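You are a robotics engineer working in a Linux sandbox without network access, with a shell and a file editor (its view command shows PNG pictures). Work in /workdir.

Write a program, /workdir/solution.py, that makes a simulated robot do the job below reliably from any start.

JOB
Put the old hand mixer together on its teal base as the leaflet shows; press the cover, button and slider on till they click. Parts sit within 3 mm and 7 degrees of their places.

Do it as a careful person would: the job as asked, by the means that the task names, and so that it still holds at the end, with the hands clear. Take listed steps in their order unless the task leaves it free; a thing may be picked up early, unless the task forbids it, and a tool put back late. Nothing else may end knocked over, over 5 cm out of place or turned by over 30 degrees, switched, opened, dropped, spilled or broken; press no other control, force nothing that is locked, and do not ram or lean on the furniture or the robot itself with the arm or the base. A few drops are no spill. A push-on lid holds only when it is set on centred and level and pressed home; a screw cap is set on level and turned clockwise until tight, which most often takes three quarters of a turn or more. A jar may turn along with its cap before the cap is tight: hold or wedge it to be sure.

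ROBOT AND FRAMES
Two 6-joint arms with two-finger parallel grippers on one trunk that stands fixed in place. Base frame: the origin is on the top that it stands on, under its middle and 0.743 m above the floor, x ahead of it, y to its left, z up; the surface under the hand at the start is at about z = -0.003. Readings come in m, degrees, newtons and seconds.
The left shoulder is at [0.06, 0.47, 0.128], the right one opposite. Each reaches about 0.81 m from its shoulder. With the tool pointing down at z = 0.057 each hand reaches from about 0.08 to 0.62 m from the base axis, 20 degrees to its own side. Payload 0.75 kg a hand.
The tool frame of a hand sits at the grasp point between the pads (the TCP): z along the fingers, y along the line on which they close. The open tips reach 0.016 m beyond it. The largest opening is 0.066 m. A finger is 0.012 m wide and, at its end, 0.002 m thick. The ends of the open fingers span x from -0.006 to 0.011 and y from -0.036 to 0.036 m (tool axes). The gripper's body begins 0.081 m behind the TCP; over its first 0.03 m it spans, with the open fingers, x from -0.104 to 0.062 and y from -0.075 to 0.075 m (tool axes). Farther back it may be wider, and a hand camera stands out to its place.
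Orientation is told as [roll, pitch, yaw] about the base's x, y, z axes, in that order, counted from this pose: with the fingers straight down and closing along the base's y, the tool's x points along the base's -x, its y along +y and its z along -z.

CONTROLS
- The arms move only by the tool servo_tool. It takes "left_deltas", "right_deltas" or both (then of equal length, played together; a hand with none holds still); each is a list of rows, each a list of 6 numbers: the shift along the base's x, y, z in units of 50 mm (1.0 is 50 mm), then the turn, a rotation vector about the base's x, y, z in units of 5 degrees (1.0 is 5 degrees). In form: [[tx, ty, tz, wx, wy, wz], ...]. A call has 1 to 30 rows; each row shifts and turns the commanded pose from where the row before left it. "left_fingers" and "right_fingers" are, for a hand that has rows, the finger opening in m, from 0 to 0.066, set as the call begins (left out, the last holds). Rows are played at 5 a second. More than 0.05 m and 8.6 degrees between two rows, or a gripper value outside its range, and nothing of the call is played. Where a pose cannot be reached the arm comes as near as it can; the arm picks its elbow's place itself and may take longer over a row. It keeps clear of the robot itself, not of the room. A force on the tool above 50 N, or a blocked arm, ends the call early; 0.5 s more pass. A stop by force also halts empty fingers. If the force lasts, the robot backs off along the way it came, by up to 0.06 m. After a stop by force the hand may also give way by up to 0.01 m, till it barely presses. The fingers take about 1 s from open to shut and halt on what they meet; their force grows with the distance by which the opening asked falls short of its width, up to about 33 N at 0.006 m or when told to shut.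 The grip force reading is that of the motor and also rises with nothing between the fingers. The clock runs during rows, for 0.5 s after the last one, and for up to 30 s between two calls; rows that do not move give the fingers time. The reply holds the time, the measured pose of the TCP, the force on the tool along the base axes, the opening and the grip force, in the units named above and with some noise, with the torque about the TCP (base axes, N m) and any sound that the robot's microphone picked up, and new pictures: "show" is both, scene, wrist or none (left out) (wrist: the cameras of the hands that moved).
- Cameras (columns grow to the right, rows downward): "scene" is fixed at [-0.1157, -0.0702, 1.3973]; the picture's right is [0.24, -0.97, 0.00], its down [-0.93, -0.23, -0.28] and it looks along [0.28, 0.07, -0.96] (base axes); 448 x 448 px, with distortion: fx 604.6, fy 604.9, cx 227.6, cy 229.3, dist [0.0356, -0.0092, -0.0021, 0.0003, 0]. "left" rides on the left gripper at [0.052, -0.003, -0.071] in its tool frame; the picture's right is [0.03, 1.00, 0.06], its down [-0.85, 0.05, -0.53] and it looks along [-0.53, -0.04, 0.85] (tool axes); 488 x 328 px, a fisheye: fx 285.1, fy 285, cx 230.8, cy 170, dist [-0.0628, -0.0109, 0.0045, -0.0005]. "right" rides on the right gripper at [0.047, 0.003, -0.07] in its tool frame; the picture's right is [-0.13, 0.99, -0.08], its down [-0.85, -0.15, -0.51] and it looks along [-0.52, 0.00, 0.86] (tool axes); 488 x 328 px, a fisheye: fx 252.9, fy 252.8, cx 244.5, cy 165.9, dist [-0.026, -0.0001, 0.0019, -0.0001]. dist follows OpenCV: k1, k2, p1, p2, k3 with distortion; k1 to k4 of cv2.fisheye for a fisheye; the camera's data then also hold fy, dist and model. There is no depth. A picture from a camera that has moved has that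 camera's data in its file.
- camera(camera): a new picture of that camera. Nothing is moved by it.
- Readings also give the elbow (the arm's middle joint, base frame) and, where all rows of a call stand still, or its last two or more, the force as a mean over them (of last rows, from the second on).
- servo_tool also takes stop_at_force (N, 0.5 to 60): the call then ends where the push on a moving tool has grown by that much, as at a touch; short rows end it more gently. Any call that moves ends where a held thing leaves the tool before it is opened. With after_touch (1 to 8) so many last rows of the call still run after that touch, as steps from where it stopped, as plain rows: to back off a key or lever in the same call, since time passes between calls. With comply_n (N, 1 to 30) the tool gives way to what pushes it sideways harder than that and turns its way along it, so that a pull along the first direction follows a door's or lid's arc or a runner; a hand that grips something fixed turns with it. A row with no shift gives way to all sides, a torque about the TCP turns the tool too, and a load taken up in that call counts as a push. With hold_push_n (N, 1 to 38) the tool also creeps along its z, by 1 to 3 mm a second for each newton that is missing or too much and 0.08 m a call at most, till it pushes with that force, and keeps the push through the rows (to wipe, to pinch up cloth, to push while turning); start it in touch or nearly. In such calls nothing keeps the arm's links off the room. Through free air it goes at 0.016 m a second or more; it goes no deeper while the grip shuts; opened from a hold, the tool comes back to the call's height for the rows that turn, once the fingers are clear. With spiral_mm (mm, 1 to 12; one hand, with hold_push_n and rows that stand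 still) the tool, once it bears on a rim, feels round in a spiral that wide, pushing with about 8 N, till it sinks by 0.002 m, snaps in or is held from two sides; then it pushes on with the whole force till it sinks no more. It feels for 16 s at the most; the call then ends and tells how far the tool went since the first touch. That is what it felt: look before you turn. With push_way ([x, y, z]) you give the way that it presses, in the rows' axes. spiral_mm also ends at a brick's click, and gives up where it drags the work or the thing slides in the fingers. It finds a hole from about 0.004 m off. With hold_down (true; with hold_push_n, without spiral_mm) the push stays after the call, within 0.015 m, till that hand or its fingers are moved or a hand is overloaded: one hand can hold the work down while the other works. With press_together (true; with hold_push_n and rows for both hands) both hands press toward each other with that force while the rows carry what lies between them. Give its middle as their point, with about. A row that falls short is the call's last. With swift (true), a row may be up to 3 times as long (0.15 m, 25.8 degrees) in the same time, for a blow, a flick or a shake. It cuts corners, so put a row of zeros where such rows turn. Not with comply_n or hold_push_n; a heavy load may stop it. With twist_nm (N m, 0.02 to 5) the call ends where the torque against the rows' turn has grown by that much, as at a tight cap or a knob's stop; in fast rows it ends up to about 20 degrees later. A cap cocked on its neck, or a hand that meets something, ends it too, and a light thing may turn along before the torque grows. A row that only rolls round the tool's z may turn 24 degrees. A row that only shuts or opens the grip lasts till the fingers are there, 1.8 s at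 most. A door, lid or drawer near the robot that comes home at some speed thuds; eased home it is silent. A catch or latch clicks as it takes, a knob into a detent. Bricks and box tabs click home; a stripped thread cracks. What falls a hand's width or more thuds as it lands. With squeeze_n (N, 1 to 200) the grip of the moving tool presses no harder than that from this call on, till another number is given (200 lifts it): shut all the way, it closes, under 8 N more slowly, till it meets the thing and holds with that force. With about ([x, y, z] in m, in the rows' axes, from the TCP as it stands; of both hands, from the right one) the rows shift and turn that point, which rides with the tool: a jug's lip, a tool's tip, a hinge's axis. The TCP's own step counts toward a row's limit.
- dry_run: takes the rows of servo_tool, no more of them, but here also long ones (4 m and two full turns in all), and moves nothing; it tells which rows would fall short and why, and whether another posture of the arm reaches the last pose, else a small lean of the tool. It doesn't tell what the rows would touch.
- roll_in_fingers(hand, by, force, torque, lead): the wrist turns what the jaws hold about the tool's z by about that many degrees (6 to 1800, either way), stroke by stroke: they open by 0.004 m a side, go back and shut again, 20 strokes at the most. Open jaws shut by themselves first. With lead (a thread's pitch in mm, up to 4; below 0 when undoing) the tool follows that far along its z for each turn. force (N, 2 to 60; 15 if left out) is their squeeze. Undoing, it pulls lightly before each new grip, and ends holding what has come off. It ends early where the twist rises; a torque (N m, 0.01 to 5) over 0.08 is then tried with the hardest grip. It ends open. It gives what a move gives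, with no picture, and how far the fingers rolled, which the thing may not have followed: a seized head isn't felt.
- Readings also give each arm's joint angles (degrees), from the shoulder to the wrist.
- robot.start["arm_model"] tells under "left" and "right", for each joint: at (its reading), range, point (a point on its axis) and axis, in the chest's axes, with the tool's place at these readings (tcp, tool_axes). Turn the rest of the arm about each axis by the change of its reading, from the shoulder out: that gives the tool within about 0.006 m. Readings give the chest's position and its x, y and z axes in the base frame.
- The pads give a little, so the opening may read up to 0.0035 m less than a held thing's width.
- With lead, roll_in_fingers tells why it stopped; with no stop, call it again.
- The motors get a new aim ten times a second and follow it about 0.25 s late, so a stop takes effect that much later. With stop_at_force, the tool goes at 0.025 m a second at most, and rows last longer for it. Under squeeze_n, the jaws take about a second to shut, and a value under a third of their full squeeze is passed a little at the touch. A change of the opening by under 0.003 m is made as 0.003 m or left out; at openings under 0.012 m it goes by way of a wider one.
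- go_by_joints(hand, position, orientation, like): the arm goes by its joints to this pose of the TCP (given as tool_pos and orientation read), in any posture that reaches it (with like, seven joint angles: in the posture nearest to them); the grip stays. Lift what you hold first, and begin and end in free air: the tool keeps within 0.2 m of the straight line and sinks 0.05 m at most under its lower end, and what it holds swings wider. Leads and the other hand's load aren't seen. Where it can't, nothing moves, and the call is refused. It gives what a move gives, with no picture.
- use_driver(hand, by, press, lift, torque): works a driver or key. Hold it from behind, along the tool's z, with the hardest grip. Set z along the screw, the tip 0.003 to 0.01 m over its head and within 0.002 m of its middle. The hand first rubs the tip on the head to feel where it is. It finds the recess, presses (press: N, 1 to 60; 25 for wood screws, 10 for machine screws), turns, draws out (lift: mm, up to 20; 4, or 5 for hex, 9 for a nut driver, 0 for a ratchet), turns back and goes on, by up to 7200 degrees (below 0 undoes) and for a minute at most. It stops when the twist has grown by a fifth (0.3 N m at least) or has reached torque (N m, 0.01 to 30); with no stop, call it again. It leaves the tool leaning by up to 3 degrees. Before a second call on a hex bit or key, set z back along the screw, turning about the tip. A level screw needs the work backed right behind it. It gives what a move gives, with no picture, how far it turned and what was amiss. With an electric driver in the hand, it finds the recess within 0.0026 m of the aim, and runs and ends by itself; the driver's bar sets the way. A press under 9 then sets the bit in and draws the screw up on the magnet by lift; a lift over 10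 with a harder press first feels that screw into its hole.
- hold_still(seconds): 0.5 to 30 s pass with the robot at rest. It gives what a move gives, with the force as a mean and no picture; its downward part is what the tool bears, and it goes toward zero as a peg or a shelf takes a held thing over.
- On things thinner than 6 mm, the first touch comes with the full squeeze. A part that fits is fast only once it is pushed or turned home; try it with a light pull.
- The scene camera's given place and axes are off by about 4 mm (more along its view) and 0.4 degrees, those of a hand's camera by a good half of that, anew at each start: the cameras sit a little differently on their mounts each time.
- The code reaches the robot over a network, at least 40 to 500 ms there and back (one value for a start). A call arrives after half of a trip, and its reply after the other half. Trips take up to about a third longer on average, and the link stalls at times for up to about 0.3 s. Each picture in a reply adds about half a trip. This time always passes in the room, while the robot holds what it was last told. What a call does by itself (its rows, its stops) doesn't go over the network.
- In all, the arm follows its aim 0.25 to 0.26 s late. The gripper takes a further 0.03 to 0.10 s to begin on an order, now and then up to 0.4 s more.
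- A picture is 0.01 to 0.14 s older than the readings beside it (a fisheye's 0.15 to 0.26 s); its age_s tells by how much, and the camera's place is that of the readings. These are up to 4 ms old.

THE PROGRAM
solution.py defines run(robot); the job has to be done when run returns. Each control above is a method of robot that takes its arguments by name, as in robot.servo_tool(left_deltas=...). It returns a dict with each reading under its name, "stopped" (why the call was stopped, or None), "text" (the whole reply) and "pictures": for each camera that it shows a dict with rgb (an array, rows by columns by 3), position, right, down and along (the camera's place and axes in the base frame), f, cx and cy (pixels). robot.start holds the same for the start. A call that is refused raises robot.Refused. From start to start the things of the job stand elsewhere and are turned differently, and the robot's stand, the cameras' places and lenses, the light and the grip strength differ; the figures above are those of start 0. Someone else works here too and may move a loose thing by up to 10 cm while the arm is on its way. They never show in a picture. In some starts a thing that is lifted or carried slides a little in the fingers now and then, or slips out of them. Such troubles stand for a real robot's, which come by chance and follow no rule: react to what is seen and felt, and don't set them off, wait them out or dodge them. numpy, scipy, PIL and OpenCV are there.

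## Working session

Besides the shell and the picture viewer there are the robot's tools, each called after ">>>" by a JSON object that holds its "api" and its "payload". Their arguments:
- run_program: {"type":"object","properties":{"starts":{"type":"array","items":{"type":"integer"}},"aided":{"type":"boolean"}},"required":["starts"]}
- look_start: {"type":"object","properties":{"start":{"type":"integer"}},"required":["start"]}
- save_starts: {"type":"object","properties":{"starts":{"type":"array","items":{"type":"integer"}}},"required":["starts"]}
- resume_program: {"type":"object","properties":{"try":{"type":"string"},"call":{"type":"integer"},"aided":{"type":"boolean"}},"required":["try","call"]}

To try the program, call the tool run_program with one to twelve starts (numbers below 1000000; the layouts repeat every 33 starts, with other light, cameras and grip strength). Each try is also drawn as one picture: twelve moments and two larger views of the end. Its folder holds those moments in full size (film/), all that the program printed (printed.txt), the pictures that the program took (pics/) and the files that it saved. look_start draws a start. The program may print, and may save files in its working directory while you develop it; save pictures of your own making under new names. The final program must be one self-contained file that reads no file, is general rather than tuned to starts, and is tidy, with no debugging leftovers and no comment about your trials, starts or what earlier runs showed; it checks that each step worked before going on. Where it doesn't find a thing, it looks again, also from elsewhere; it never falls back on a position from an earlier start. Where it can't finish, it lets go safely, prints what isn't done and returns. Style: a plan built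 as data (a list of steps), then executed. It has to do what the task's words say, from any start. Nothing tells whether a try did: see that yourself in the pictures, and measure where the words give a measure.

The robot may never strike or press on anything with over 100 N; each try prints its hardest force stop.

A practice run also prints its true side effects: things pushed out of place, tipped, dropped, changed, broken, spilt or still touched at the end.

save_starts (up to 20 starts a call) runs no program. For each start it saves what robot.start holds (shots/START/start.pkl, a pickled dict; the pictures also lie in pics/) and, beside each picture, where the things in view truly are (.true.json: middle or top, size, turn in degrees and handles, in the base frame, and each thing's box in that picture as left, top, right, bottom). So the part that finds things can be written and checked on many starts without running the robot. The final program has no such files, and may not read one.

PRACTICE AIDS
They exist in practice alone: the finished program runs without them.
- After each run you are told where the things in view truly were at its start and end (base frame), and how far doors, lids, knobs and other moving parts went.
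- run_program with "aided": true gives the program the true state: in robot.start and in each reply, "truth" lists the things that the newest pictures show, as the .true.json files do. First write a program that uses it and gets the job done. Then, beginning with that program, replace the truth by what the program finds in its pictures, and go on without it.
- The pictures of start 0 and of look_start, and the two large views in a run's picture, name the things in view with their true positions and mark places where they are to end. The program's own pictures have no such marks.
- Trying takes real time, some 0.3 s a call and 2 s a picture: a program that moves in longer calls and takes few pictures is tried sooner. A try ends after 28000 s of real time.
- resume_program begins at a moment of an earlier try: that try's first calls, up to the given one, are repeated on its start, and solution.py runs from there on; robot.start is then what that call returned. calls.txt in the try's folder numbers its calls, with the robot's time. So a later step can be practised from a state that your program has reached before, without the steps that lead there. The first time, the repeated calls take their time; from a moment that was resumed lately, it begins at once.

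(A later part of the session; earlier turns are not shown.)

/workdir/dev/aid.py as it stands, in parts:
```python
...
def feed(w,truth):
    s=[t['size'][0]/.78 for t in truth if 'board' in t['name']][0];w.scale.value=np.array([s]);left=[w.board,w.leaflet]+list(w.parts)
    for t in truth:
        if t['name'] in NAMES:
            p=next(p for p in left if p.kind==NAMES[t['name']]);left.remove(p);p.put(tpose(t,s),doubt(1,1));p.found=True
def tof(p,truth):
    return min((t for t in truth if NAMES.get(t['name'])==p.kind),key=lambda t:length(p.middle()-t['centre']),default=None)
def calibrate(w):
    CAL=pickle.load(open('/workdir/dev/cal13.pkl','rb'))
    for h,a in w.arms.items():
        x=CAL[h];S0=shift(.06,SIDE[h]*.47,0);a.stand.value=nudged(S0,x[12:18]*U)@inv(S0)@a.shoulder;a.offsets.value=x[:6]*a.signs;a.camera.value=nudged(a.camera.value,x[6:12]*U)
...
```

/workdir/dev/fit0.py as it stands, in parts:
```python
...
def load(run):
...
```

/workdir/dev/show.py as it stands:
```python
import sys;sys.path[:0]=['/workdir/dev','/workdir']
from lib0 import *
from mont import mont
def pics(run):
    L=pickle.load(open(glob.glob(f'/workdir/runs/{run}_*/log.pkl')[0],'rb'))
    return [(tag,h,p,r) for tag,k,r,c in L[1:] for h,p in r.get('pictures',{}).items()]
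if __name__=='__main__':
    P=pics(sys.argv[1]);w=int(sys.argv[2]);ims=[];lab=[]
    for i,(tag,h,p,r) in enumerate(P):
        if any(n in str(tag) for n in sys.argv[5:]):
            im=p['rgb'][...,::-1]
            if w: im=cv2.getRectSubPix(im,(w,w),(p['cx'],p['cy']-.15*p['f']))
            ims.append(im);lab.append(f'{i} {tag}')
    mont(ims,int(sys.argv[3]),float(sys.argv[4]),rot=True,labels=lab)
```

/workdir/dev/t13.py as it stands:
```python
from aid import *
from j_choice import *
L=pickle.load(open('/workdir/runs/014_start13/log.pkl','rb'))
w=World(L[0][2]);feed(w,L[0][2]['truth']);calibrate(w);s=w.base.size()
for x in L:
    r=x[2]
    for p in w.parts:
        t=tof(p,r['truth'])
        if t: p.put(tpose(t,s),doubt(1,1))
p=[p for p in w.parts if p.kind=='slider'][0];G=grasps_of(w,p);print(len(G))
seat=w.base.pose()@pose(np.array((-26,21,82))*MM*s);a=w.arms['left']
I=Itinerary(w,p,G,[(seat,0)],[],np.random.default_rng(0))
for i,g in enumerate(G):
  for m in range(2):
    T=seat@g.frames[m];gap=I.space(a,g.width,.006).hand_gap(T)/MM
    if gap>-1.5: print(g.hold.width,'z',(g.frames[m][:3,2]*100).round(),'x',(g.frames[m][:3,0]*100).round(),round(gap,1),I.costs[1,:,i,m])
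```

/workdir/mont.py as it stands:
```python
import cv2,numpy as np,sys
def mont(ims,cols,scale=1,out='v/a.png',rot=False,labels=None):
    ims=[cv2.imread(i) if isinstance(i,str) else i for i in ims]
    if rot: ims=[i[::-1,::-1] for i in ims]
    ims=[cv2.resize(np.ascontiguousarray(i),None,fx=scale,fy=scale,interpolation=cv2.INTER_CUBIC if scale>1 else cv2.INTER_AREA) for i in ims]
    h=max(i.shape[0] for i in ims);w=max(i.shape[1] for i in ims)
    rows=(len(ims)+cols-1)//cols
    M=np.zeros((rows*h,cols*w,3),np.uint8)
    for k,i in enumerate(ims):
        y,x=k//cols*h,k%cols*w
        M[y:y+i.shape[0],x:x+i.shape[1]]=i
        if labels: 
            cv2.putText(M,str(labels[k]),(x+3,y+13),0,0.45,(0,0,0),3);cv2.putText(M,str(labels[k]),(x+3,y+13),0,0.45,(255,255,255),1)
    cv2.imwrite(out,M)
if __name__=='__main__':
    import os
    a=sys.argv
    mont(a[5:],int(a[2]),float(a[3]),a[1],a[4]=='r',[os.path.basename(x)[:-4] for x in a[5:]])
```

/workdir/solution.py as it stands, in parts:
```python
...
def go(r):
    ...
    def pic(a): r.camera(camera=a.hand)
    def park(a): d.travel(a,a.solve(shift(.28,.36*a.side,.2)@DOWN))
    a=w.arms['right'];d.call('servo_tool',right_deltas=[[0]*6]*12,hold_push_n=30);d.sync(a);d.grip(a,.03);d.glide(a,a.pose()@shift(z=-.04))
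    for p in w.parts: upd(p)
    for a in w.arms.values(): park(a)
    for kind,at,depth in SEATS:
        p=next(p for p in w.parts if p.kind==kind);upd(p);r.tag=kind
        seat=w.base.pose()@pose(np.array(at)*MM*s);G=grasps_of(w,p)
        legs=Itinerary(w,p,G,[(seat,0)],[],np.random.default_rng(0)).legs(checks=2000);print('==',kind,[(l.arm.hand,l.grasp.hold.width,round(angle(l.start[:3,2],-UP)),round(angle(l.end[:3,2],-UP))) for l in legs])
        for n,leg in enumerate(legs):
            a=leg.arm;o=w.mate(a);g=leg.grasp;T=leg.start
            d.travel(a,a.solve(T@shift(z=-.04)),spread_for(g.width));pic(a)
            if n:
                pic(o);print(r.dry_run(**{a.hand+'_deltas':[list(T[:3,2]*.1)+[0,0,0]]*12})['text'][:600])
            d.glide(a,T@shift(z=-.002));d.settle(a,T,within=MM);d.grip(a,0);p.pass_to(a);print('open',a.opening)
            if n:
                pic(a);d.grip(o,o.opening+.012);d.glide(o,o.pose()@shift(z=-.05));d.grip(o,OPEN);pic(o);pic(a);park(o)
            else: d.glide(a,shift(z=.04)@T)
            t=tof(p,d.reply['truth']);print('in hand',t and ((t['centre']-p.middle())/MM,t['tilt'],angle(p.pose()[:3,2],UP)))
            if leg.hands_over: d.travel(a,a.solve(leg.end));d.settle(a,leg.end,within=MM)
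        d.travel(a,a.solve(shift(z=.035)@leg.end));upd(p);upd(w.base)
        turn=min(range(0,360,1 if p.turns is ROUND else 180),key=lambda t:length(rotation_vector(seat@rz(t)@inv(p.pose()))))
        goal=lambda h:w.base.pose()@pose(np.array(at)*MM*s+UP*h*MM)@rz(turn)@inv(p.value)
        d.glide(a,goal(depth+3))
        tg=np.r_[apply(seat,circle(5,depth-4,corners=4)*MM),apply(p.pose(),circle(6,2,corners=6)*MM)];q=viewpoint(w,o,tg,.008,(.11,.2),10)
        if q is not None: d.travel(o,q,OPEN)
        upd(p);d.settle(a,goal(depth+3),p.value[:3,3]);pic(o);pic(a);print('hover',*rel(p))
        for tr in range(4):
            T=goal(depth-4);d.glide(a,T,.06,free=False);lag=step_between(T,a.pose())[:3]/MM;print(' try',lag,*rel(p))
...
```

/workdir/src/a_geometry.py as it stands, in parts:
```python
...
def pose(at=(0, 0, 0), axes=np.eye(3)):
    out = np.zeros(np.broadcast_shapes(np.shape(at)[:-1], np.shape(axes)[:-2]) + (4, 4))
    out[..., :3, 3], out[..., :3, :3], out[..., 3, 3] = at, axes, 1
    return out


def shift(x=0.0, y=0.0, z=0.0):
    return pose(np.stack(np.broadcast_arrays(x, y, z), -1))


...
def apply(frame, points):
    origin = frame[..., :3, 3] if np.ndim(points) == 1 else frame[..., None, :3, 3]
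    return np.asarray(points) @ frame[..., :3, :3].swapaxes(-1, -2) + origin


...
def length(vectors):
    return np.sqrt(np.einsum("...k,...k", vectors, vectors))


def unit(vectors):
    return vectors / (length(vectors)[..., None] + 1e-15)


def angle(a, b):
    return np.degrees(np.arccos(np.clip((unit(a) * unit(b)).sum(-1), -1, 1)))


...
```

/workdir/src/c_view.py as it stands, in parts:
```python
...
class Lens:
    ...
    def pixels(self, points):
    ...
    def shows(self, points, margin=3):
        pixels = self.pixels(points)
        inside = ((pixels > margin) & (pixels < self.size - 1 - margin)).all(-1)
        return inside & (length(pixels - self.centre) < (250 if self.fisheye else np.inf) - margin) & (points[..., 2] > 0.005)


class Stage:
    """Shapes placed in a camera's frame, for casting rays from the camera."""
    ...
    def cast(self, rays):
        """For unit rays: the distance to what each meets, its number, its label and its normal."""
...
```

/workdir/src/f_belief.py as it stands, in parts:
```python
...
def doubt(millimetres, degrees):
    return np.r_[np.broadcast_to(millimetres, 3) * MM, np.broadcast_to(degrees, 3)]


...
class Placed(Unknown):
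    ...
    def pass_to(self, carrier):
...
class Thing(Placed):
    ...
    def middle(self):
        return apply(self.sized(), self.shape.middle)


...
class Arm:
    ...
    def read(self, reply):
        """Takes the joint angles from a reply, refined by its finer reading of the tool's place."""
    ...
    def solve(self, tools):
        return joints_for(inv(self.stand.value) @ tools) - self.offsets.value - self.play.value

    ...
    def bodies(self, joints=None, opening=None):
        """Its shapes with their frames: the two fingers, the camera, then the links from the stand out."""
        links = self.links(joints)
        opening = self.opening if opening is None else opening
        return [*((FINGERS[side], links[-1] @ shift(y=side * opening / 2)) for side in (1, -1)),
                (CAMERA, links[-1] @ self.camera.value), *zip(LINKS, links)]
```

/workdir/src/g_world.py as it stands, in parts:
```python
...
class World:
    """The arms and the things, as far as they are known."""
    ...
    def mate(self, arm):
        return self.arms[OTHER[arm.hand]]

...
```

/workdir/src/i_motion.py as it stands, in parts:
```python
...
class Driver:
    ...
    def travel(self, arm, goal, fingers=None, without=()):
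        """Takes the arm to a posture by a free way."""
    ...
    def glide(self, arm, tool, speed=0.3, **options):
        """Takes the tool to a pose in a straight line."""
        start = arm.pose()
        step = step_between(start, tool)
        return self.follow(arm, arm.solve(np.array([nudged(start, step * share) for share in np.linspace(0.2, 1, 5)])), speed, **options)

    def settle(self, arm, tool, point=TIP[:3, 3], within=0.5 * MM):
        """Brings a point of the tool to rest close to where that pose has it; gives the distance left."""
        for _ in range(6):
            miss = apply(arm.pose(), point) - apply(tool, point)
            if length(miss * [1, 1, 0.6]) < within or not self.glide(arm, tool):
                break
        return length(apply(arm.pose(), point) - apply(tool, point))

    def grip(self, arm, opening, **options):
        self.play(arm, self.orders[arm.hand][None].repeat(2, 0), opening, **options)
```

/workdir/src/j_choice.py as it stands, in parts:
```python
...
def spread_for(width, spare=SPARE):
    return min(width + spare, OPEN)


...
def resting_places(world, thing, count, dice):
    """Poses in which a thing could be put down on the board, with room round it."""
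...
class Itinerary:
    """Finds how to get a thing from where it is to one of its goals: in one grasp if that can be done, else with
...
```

```bash
cd /workdir && python3 - <<'E'
s=open('solution.py').read()
old=s[s.index("        legs=Itinerary("):s.index("        d.travel(a,a.solve(shift(z=.035)@leg.end))")]
s=s.replace(old,'''        dice=np.random.default_rng(0);legs=[];P0=p.pose()
        if kind=='slider':
            legs=Itinerary(w,p,G,[(shift(.33,-.24,w.board.value[2,3]+.0135)@rz(y)@rx(180),0) for y in(0,45,90,135)],[],dice).legs()
            p.put(legs[-1].end@inv(legs[-1].grasp.frames[0]),doubt(1,1))
        legs+=Itinerary(w,p,G,[(seat,0)],resting_places(w,p,80,dice),dice).legs();p.put(P0,doubt(1,1))
        print('==',kind,[(l.arm.hand,l.grasp.hold.width,round(angle(l.start[:3,2],-UP)),round(angle(l.end[:3,2],-UP)),bool(l.hands_over)) for l in legs]);given=False
        for n,leg in enumerate(legs):
            a=leg.arm;o=w.mate(a);g=leg.grasp;T=leg.start
            d.travel(a,a.solve(T@shift(z=-.04)),spread_for(g.width));pic(a)
            if given:
                pic(o);print(r.dry_run(**{a.hand+'_deltas':[list(T[:3,2]*.1)+[0,0,0]]*12})['text'][:600])
            d.glide(a,T@shift(z=-.002));d.settle(a,T,within=MM);d.grip(a,0);p.pass_to(a);print('open',a.opening)
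            if given:
                pic(a);d.grip(o,o.opening+.012);d.glide(o,o.pose()@shift(z=-.05));d.grip(o,OPEN);pic(o);pic(a);park(o)
            else: d.glide(a,shift(z=.04)@T)
            t=tof(p,d.reply['truth']);print('in hand',t and ((t['centre']-p.middle())/MM,t['tilt'],angle(p.pose()[:3,2],UP)));given=leg.hands_over
            if given: d.travel(a,a.solve(leg.end));d.settle(a,leg.end,within=MM)
            elif leg is not legs[-1]:
                d.travel(a,a.solve(shift(z=.035)@leg.end));d.glide(a,shift(z=.001)@leg.end,.2);d.grip(a,spread_for(g.width,.006));p.pass_to(None);d.glide(a,a.pose()@shift(z=-.04));pic(a);park(a)
                t=tof(p,d.reply['truth']);print('put',t and ((t['centre']-p.middle())/MM,t['tilt'],angle(p.pose()[:3,2],UP)))
''')
open('solution.py','w').write(s)
E
cat >> dev/t13.py <<'E'
dice=np.random.default_rng(0)
legs=Itinerary(w,p,G,[(shift(.33,-.24,w.board.value[2,3]+.0135)@rz(y)@rx(180),0) for y in(0,45,90,135)],[],dice).legs()
p.put(legs[-1].end@inv(legs[-1].grasp.frames[0]),doubt(1,1))
legs+=Itinerary(w,p,G,[(seat,0)],resting_places(w,p,80,dice),dice).legs()
print('==',[(l.arm.hand,l.grasp.hold.width,round(angle(l.start[:3,2],-UP)),round(angle(l.end[:3,2],-UP)),bool(l.hands_over)) for l in legs])
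E
python3 dev/t13.py | tail -1
```

```text
== [('left', 22, 20, 59, True), ('right', 15, 103, 0, False), ('right', 15, 0, 84, True), ('left', 22, 90, 10, False), ('right', 15, 0, 0, False)]
```

>>> {"api": "resume_program", "payload": {"try": "014_start13", "call": 247, "aided": true}}

```text
start 13: the program ran to its end; ended at 753 s after 134 calls; force stops 0; side effects: oldmixer button is still touched; picture: runs/017_start13/film.png
truly, at the start (base frame, m): mixer base middle [0.258, -0.062, 0.032], turned 146.0 degrees; mixer motor middle [0.379, 0.156, 0.035], turned -55.0 degrees; capacitor middle [0.228, 0.353, 0.035], turned -60.0 degrees; switch block middle [0.308, 0.328, 0.061], turned -152.0 degrees; gear spindle middle [0.229, 0.177, 0.024], turned 89.0 degrees; gear spindle middle [0.226, 0.242, 0.024], turned -82.0 degrees; gear bridge middle [0.169, -0.272, 0.033], turned -144.0 degrees; eject spring middle [0.241, -0.258, 0.024], turned 75.0 degrees; eject plunger middle [0.334, -0.363, 0.036], turned -83.0 degrees; mixer cover middle [0.375, -0.229, 0.069], turned 80.0 degrees; eject button middle [0.453, -0.267, 0.025], turned 122.0 degrees; speed slider middle [0.347, 0.316, 0.024], turned 124.0 degrees; pine work board middle [0.304, -0.023, 0.008], turned -87.0 degrees; mixer leaflet middle [0.596, -0.036, 0.132], turned -90.0 degrees
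truly, at the end (base frame, m): mixer base middle [0.261, -0.05, 0.032], turned 148.0 degrees; eject plunger middle [0.312, -0.08, 0.092], turned 74.0 degrees; mixer cover middle [0.261, -0.05, 0.095], turned 148.0 degrees; eject button middle [0.312, -0.079, 0.108], turned -94.0 degrees; speed slider middle [0.272, -0.081, 0.105], turned -32.0 degrees; pine work board middle [0.304, -0.023, 0.008], turned -87.0 degrees; mixer leaflet middle [0.596, -0.036, 0.132], turned -90.0 degrees
0.3  -0.6  91.5] (120.0, 0, [0.107, 0.122]) [0.259, -0.053, 0.032] plunger [-59.5  -0.   57.9]
 down [0.4 1.8 2.8] [-59.7  -1.4  86.5] (120.0, 0, [0.102, 0.118]) [0.259, -0.053, 0.032] plunger [-58.9  -0.9  56.9] [0.6, 0.6, 10.2]
 push 6 [-0.1  1.3  2.7] [-59.7  -1.4  86.5] (120.0, 0, [0.102, 0.118]) [0.259, -0.053, 0.032] plunger [-59.5  -0.   56.9] [-0.8, -0.6, 7.2]
 push 10 [0.2 2.  2.5] [-59.7  -1.4  86.5] (120.0, 1, [0.102, 0.118]) [0.259, -0.053, 0.032] plunger [-59.7  -1.4  56.9] [1.2, 1.0, 11.9]
 push 14 [0.7 3.  2.2] [-59.2  -2.3  86.5] (120.0, 1, [0.102, 0.117]) [0.259, -0.053, 0.032] plunger [-59.2  -2.3  56.9] [0.5, 0.3, 16.0]
 push 18 [1.  3.4 1.7] [-60.   -2.8  85.4] (120.0, 2, [0.101, 0.117]) [0.259, -0.052, 0.032] plunger [-59.2  -2.3  56.9] [0.8, -2.4, 19.6]
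 push 22 [1.2 4.2 0.9] [-58.6  -2.1  84.4] (119.0, 2, [0.1, 0.116]) [0.26, -0.052, 0.032] plunger [-58.6  -2.1  56.9] [-1.4, -2.0, 22.7]
 push 26 [2.  5.3 0.7] [-59.5  -2.6  84.4] (119.0, 3, [0.1, 0.116]) [0.26, -0.051, 0.032] plunger [-59.5  -2.6  56.9] [-1.6, -3.6, 27.1]
   #132 heard: snap
 push 30 [2.7 6.8 0.1] [-59.5  -1.6  84.4] (118.0, 2, [0.1, 0.116]) [0.261, -0.05, 0.032] plunger [-59.5  -1.6  56.9] [-1.7, -3.6, 31.6]
Traceback (most recent call last):
  File "solution.py", line 8, in run
    try: go(r)
         ~~^^^
  File "solution.py", line 69, in go
    pic(o);d.sync(a)
           ~~~~~~^^^
  File "/workdir/src/i_motion.py", line 42, in sync
    self.call("go_by_joints", hand=arm.hand, position=order[:3, 3].tolist(),
    ~~~~~~~~~^^^^^^^^^^^^^^^^^^^^^^^^^^^^^^^^^^^^^^^^^^^^^^^^^^^^^^^^^^^^^^^
  File "/workdir/src/i_motion.py", line 33, in call
    self.reply = getattr(self.robot, name)(**arguments)
                 ~~~~~~~~~~~~~~~~~~~~~~~~~^^^^^^^^^^^^^
  File "/workdir/dev/aid.py", line 28, in f
    r=getattr(s.robot,name)(**k);s.log.append((s.tag,dict(k,call=name),r,None))
Refused: it found no way there; nothing moved
cpu 10.421575972
```

```bash
cd /workdir && head -42 runs/017_start13/printed.txt | cut -c1-220; python3 - <<'E'
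import sys;sys.path[:0]=['dev','.']
from show import *
P=pics('017');print(len(P))
ims=[];lab=[]
for i,(tag,h,p,r) in enumerate(P):
    if i in(1,3,4,5,8,10,11,12,15,16,17,19,22,23,24,25):
        ims.append(p['rgb'][:220,94:394,::-1]);lab.append(f'{i} {tag} {h}')
mont(ims,4,1.15,labels=lab)
E
```

```text
   #1 heard: snap
== slider [('left', 22, 20, 59, True), ('right', 15, 103, 0, False), ('right', 15, 0, 87, True), ('left', 22, 91, 10, False), ('right', 15, 20, 20, False)]
open 0.0209
in hand (array([-0.8,  0.6,  0.1]), 0, np.float64(0.21288339007181692))
   #20 every row is in reach
every row is in reach
open 0.014
in hand (array([ 1.6, -1. ,  1.6]), 77, np.float64(76.80107634222617))
put (array([-1.5,  3.7,  2.8]), 180, np.float64(179.5583715338779))
open 0.0145
in hand (array([-1. ,  2.3,  2.3]), 180, np.float64(179.53914374631768))
   #50 every row is in reach
every row is in reach
open 0.0212
in hand (array([-0.8, -3.7, -0. ]), 93, np.float64(92.39010293177805))
put (array([-0.8,  2.5, -1.8]), 0, np.float64(0.40173816563515724))
open 0.0145
in hand (array([-0.2,  3.1, -1.6]), 0, np.float64(0.6479259396036))
hover [-26.4  21.1  96.1] (-180.0, 1, [0.112, 0.126]) [0.258, -0.054, 0.032] plunger [-60.    0.8  57.9]
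 try [ 0.  -0.6 -1. ] [-26.4  21.1  87. ] (-180.0, 1, [0.103, 0.117]) [0.258, -0.054, 0.032] plunger [-60.    0.8  57.9]
 down [0.4 0.8 2.7] [-25.8  20.2  83. ] (-180.0, 1, [0.099, 0.114]) [0.258, -0.054, 0.032] plunger [-60.    0.8  57.9] [-0.2, -1.7, 8.0]
 push 6 [0.3 0.8 2.7] [-25.8  20.2  83. ] (-180.0, 1, [0.099, 0.114]) [0.258, -0.054, 0.032] plunger [-60.    0.8  57.9] [0.4, -1.7, 6.7]
 push 10 [-0.1  1.5  2.5] [-25.2  19.4  83. ] (-180.0, 0, [0.099, 0.113]) [0.258, -0.054, 0.032] plunger [-60.    0.8  57.9] [1.6, 0.2, 10.6]
 push 14 [0.1 2.2 2.3] [-25.2  19.4  83. ] (-180.0, 0, [0.099, 0.113]) [0.258, -0.054, 0.032] plunger [-60.    0.8  57.9] [1.9, -0.3, 15.4]
 push 18 [0.4 3.8 2.2] [-24.1  17.7  83. ] (-180.0, 1, [0.099, 0.113]) [0.258, -0.054, 0.032] plunger [-60.    0.8  57.9] [0.0, -1.9, 19.8]
   #97 heard: snap
 push 22 [0.5 4.  1.4] [-24.1  17.7  82. ] (-180.0, 1, [0.098, 0.113]) [0.259, -0.054, 0.032] plunger [-58.6   0.5  56.9] [0.6, -3.5, 23.3]
 end [-25.5  21.6  82. ] (-180.0, 0, [0.099, 0.112]) [0.259, -0.053, 0.032] plunger [-59.2   1.4  57.9]
== button [('right', 20, 0, 0, False)]
open 0.0186
in hand (array([ 0.1,  0.8, -0.6]), 0, np.float64(0.4692655414920077))
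hover [-59.5  -0.   98.5] (120.0, 0, [0.114, 0.129]) [0.259, -0.053, 0.032] plunger [-59.2   1.4  57.9]
 try [ 0.6 -0.2  0.5] [-60.3  -0.6  91.5] (120.0, 0, [0.107, 0.122]) [0.259, -0.053, 0.032] plunger [-59.5  -0.   57.9]
 down [0.4 1.8 2.8] [-59.7  -1.4  86.5] (120.0, 0, [0.102, 0.118]) [0.259, -0.053, 0.032] plunger [-58.9  -0.9  56.9] [0.6, 0.6, 10.2]
 push 6 [-0.1  1.3  2.7] [-59.7  -1.4  86.5] (120.0, 0, [0.102, 0.118]) [0.259, -0.053, 0.032] plunger [-59.5  -0.   56.9] [-0.8, -0.6, 7.2]
 push 10 [0.2 2.  2.5] [-59.7  -1.4  86.5] (120.0, 1, [0.102, 0.118]) [0.259, -0.053, 0.032] plunger [-59.7  -1.4  56.9] [1.2, 1.0, 11.9]
 push 14 [0.7 3.  2.2] [-59.2  -2.3  86.5] (120.0, 1, [0.102, 0.117]) [0.259, -0.053, 0.032] plunger [-59.2  -2.3  56.9] [0.5, 0.3, 16.0]
 push 18 [1.  3.4 1.7] [-60.   -2.8  85.4] (120.0, 2, [0.101, 0.117]) [0.259, -0.052, 0.032] plunger [-59.2  -2.3  56.9] [0.8, -2.4, 19.6]
 push 22 [1.2 4.2 0.9] [-58.6  -2.1  84.4] (119.0, 2, [0.1, 0.116]) [0.26, -0.052, 0.032] plunger [-58.6  -2.1  56.9] [-1.4, -2.0, 22.7]
 push 26 [2.  5.3 0.7] [-59.5  -2.6  84.4] (119.0, 3, [0.1, 0.116]) [0.26, -0.051, 0.032] plunger [-59.5  -2.6  56.9] [-1.6, -3.6, 27.1]
   #132 heard: snap
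 push 30 [2.7 6.8 0.1] [-59.5  -1.6  84.4] (118.0, 2, [0.1, 0.116]) [0.261, -0.05, 0.032] plunger [-59.5  -1.6  56.9] [-1.7, -3.6, 31.6]
26
```

View /workdir/v/a.png

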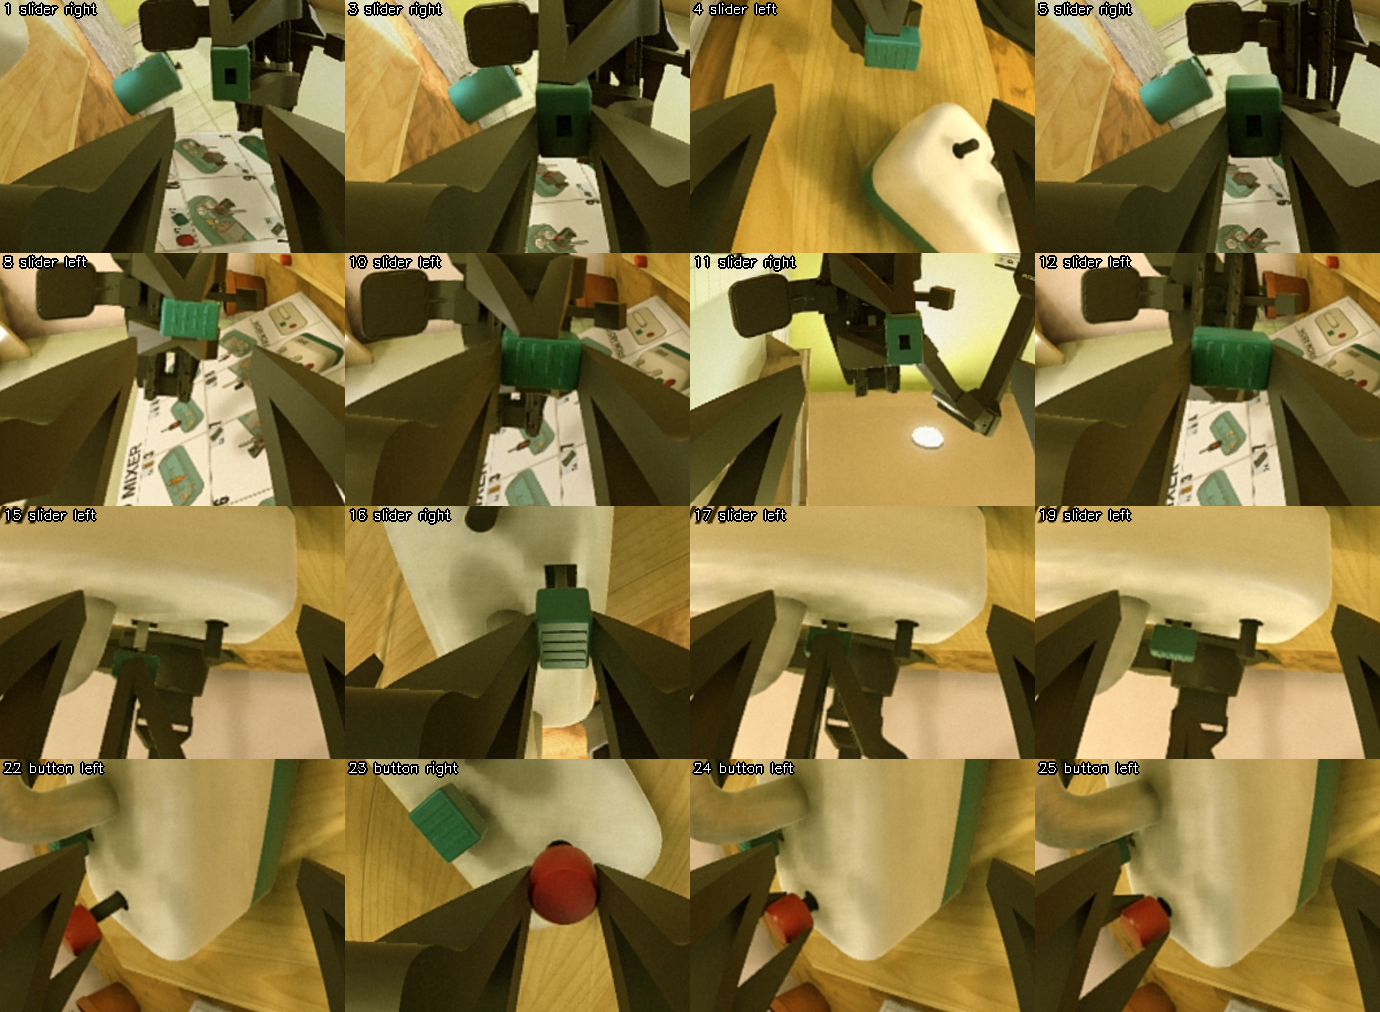

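```bash
cd /workdir && cp solution.py dev/exp_top.py
df -h /workdir /tmp | tail -2; free -m | head -2; python3 - <<'E'
import sys;sys.path[:0]=['dev','.']
from show import *
P=pics('017');print(P[3][3]['truth'][:2], {k:v for k,v in P[3][2].items() if k!='rgb'})
P=pics('007');print(len(P),[t[0] for t in P])
E
python3 dev/show.py 007 170 8 1.0 ""
```

```text
/dev/vda        252G  1.9G   80G   3% /
/dev/vda        252G  1.9G   80G   3% /
               total        used        free      shared  buff/cache   available
Mem:            3983         296        3608          13         297        3687
[{'name': 'mixer base', 'centre': [0.258, -0.054, 0.032], 'size': [0.179, 0.08, 0.031], 'yaw': 146.0, 'tilt': 0, 'foot_top_z': [0.017, 0.048]}, {'name': 'eject plunger', 'centre': [0.307, -0.088, 0.093], 'size': [0.018, 0.017, 0.038], 'yaw': 70.0, 'tilt': 0, 'foot_top_z': [0.074, 0.111]}] {'position': array([ 0.3561, -0.1822,  0.1583]), 'right': array([ 0.4405, -0.2475,  0.863 ]), 'down': array([ 0.6383, -0.5897, -0.4949]), 'along': array([ 0.6313,  0.7688, -0.1017]), 'f': 284.8, 'cx': 258.6, 'cy': 163.0, 'fy': 284.6, 'dist': array([-0.0568, -0.0037,  0.0009,  0.0001]), 'model': 'fisheye', 'age_s': 0.205}
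21 ['finger 0 0.066', 'finger -90 0.066', 'finger -90 0.0', 'finger -135 0.02', 'finger -180 0.02', 'finger 90 0.02', 'finger 45 0.04', 'finger 0 0.066', 'finger -90 0.066', 'finger -90 0.0', 'finger -135 0.02', 'finger -180 0.02', 'finger 90 0.02', 'finger 45 0.04', 'base', 'base', 'base', 'base', 'base', 'base', 'base']
```

View /workdir/v/a.png

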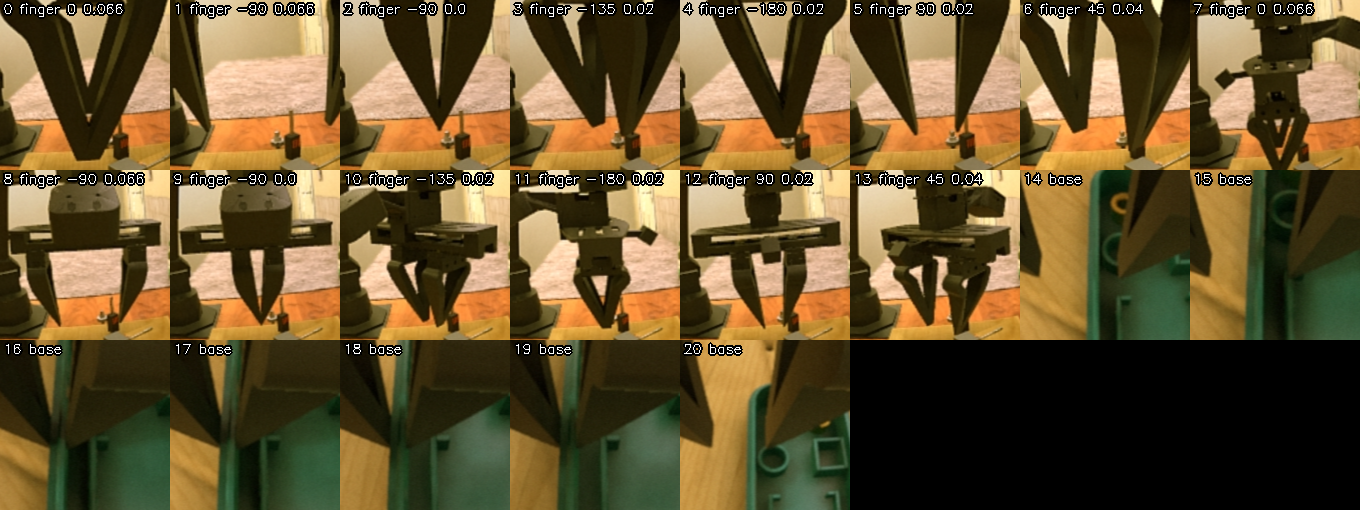

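```bash
cd /workdir && python3 - <<'E'
import sys;sys.path[:0]=['dev','.']
from show import pics,mont
from aid import *
L=pickle.load(open('/workdir/runs/006_start13/log.pkl','rb'))
w=World(L[0][2]);feed(w,L[0][2]['truth']);calibrate(w)
C={}
for tag,h,p,r in pics('006'):
    a=w.arms[h];a.read(r);E=inv(a.camera.pose())
    for t in w.parts:
        m=apply(E,t.middle())
        if a.lens.shows(m,40):
            wh=Stage([(s,E@f) for s,f in a.bodies()[:2]]).cast(unit(m)[None])[1][0]
            if wh<0:
                R=int(min(150,1.25*t.shape.radius/length(m)*a.lens.focal[0]));u=a.lens.pixels(m)
                C.setdefault(t.kind,[]).append((length(m),cv2.resize(cv2.getRectSubPix(p['rgb'][...,::-1].copy(),(2*R,2*R),tuple(map(float,u))),(168,168),interpolation=cv2.INTER_CUBIC)))
ims=[]
for k,v in C.items(): ims+=[x[1] for x in sorted(v,key=lambda x:x[0])[:6 if k in('motor','gear') else 4]]
mont(ims,8,1,rot=True)
E
```

```text
(no output)
```

View /workdir/v/a.png

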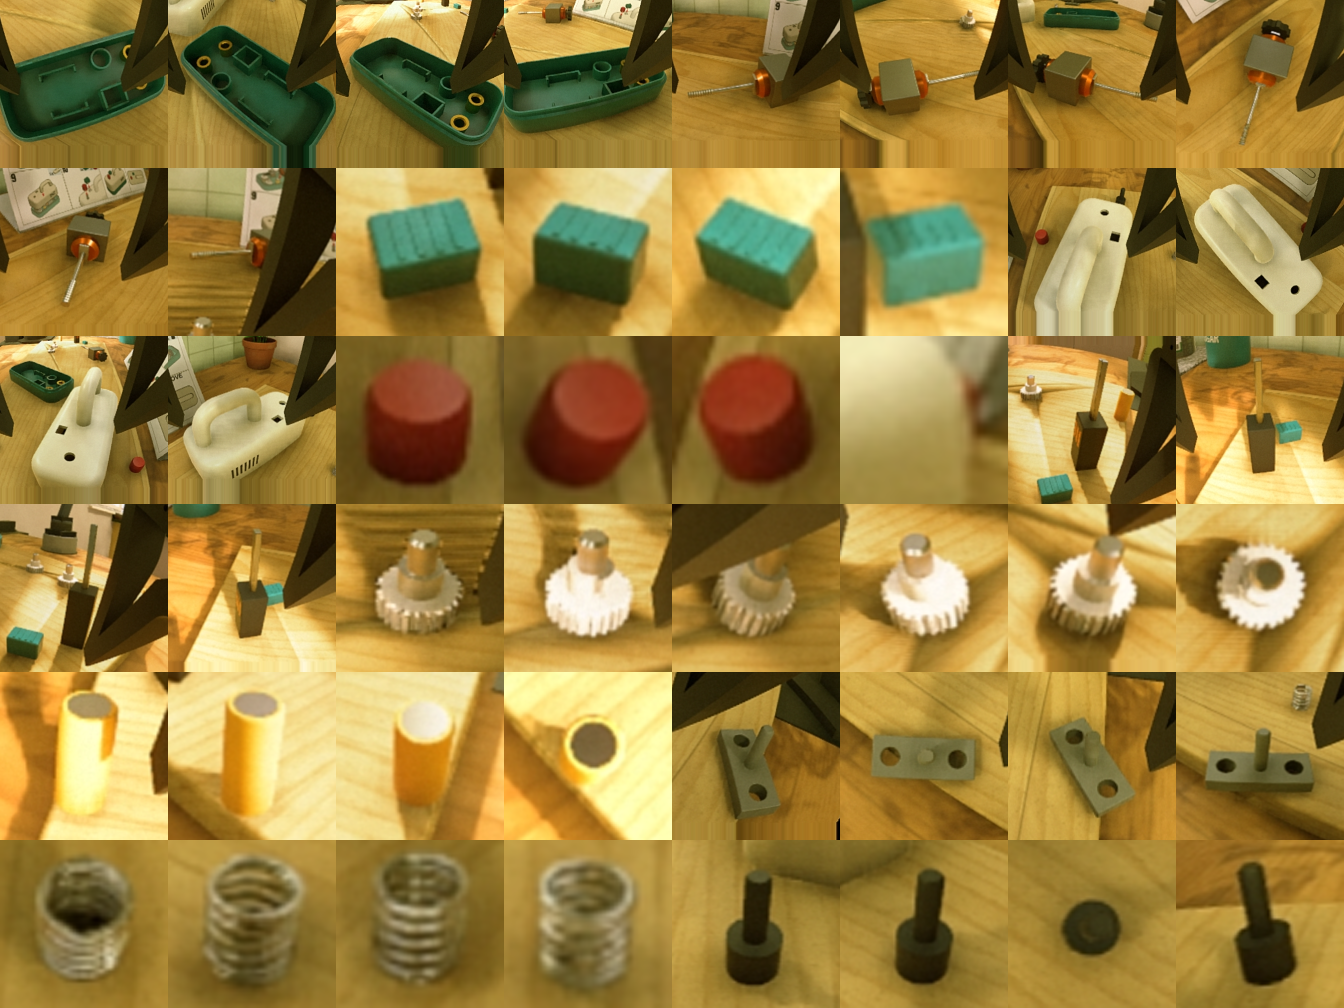

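```bash
cd /workdir && python3 - <<'E'
from mont import mont
ims=[f'shots/{n}/pics/'+sorted(__import__('os').listdir(f'shots/{n}/pics'))[0].split('_')[0]+'_scene.png' for n in (1,2,3,4,6,7,8,10,11,15,16,17,20,22,27)]
mont(ims,5,.62,labels=[i.split('/')[1] for i in ims])
import cv2,numpy as np
A=cv2.imread('v/a.png')
ims=[f'shots/{n}/pics/000_left.png' for n in (1,2,3,4,6,7,8,10,11,15)]
mont(ims,5,.569,rot=True,labels=[i.split('/')[1] for i in ims]);B=cv2.imread('v/a.png');w=min(A.shape[1],B.shape[1])
cv2.imwrite('v/a.png',np.r_[A[:,:w],B[:,:w]]);print(np.__version__,cv2.__version__,hasattr(cv2,'dnn'))
E
lscpu | grep -E "Model name|L2|L3|Flags" | cut -c1-90; lscpu | grep -o -E "avx512[a-z_0-9]*|amx[a-z_0-9]*" | tr '\n' ' '
```

```text
2.3.5 4.12.0 Truebash: lscpu: command not found
bash: lscpu: command not found
```

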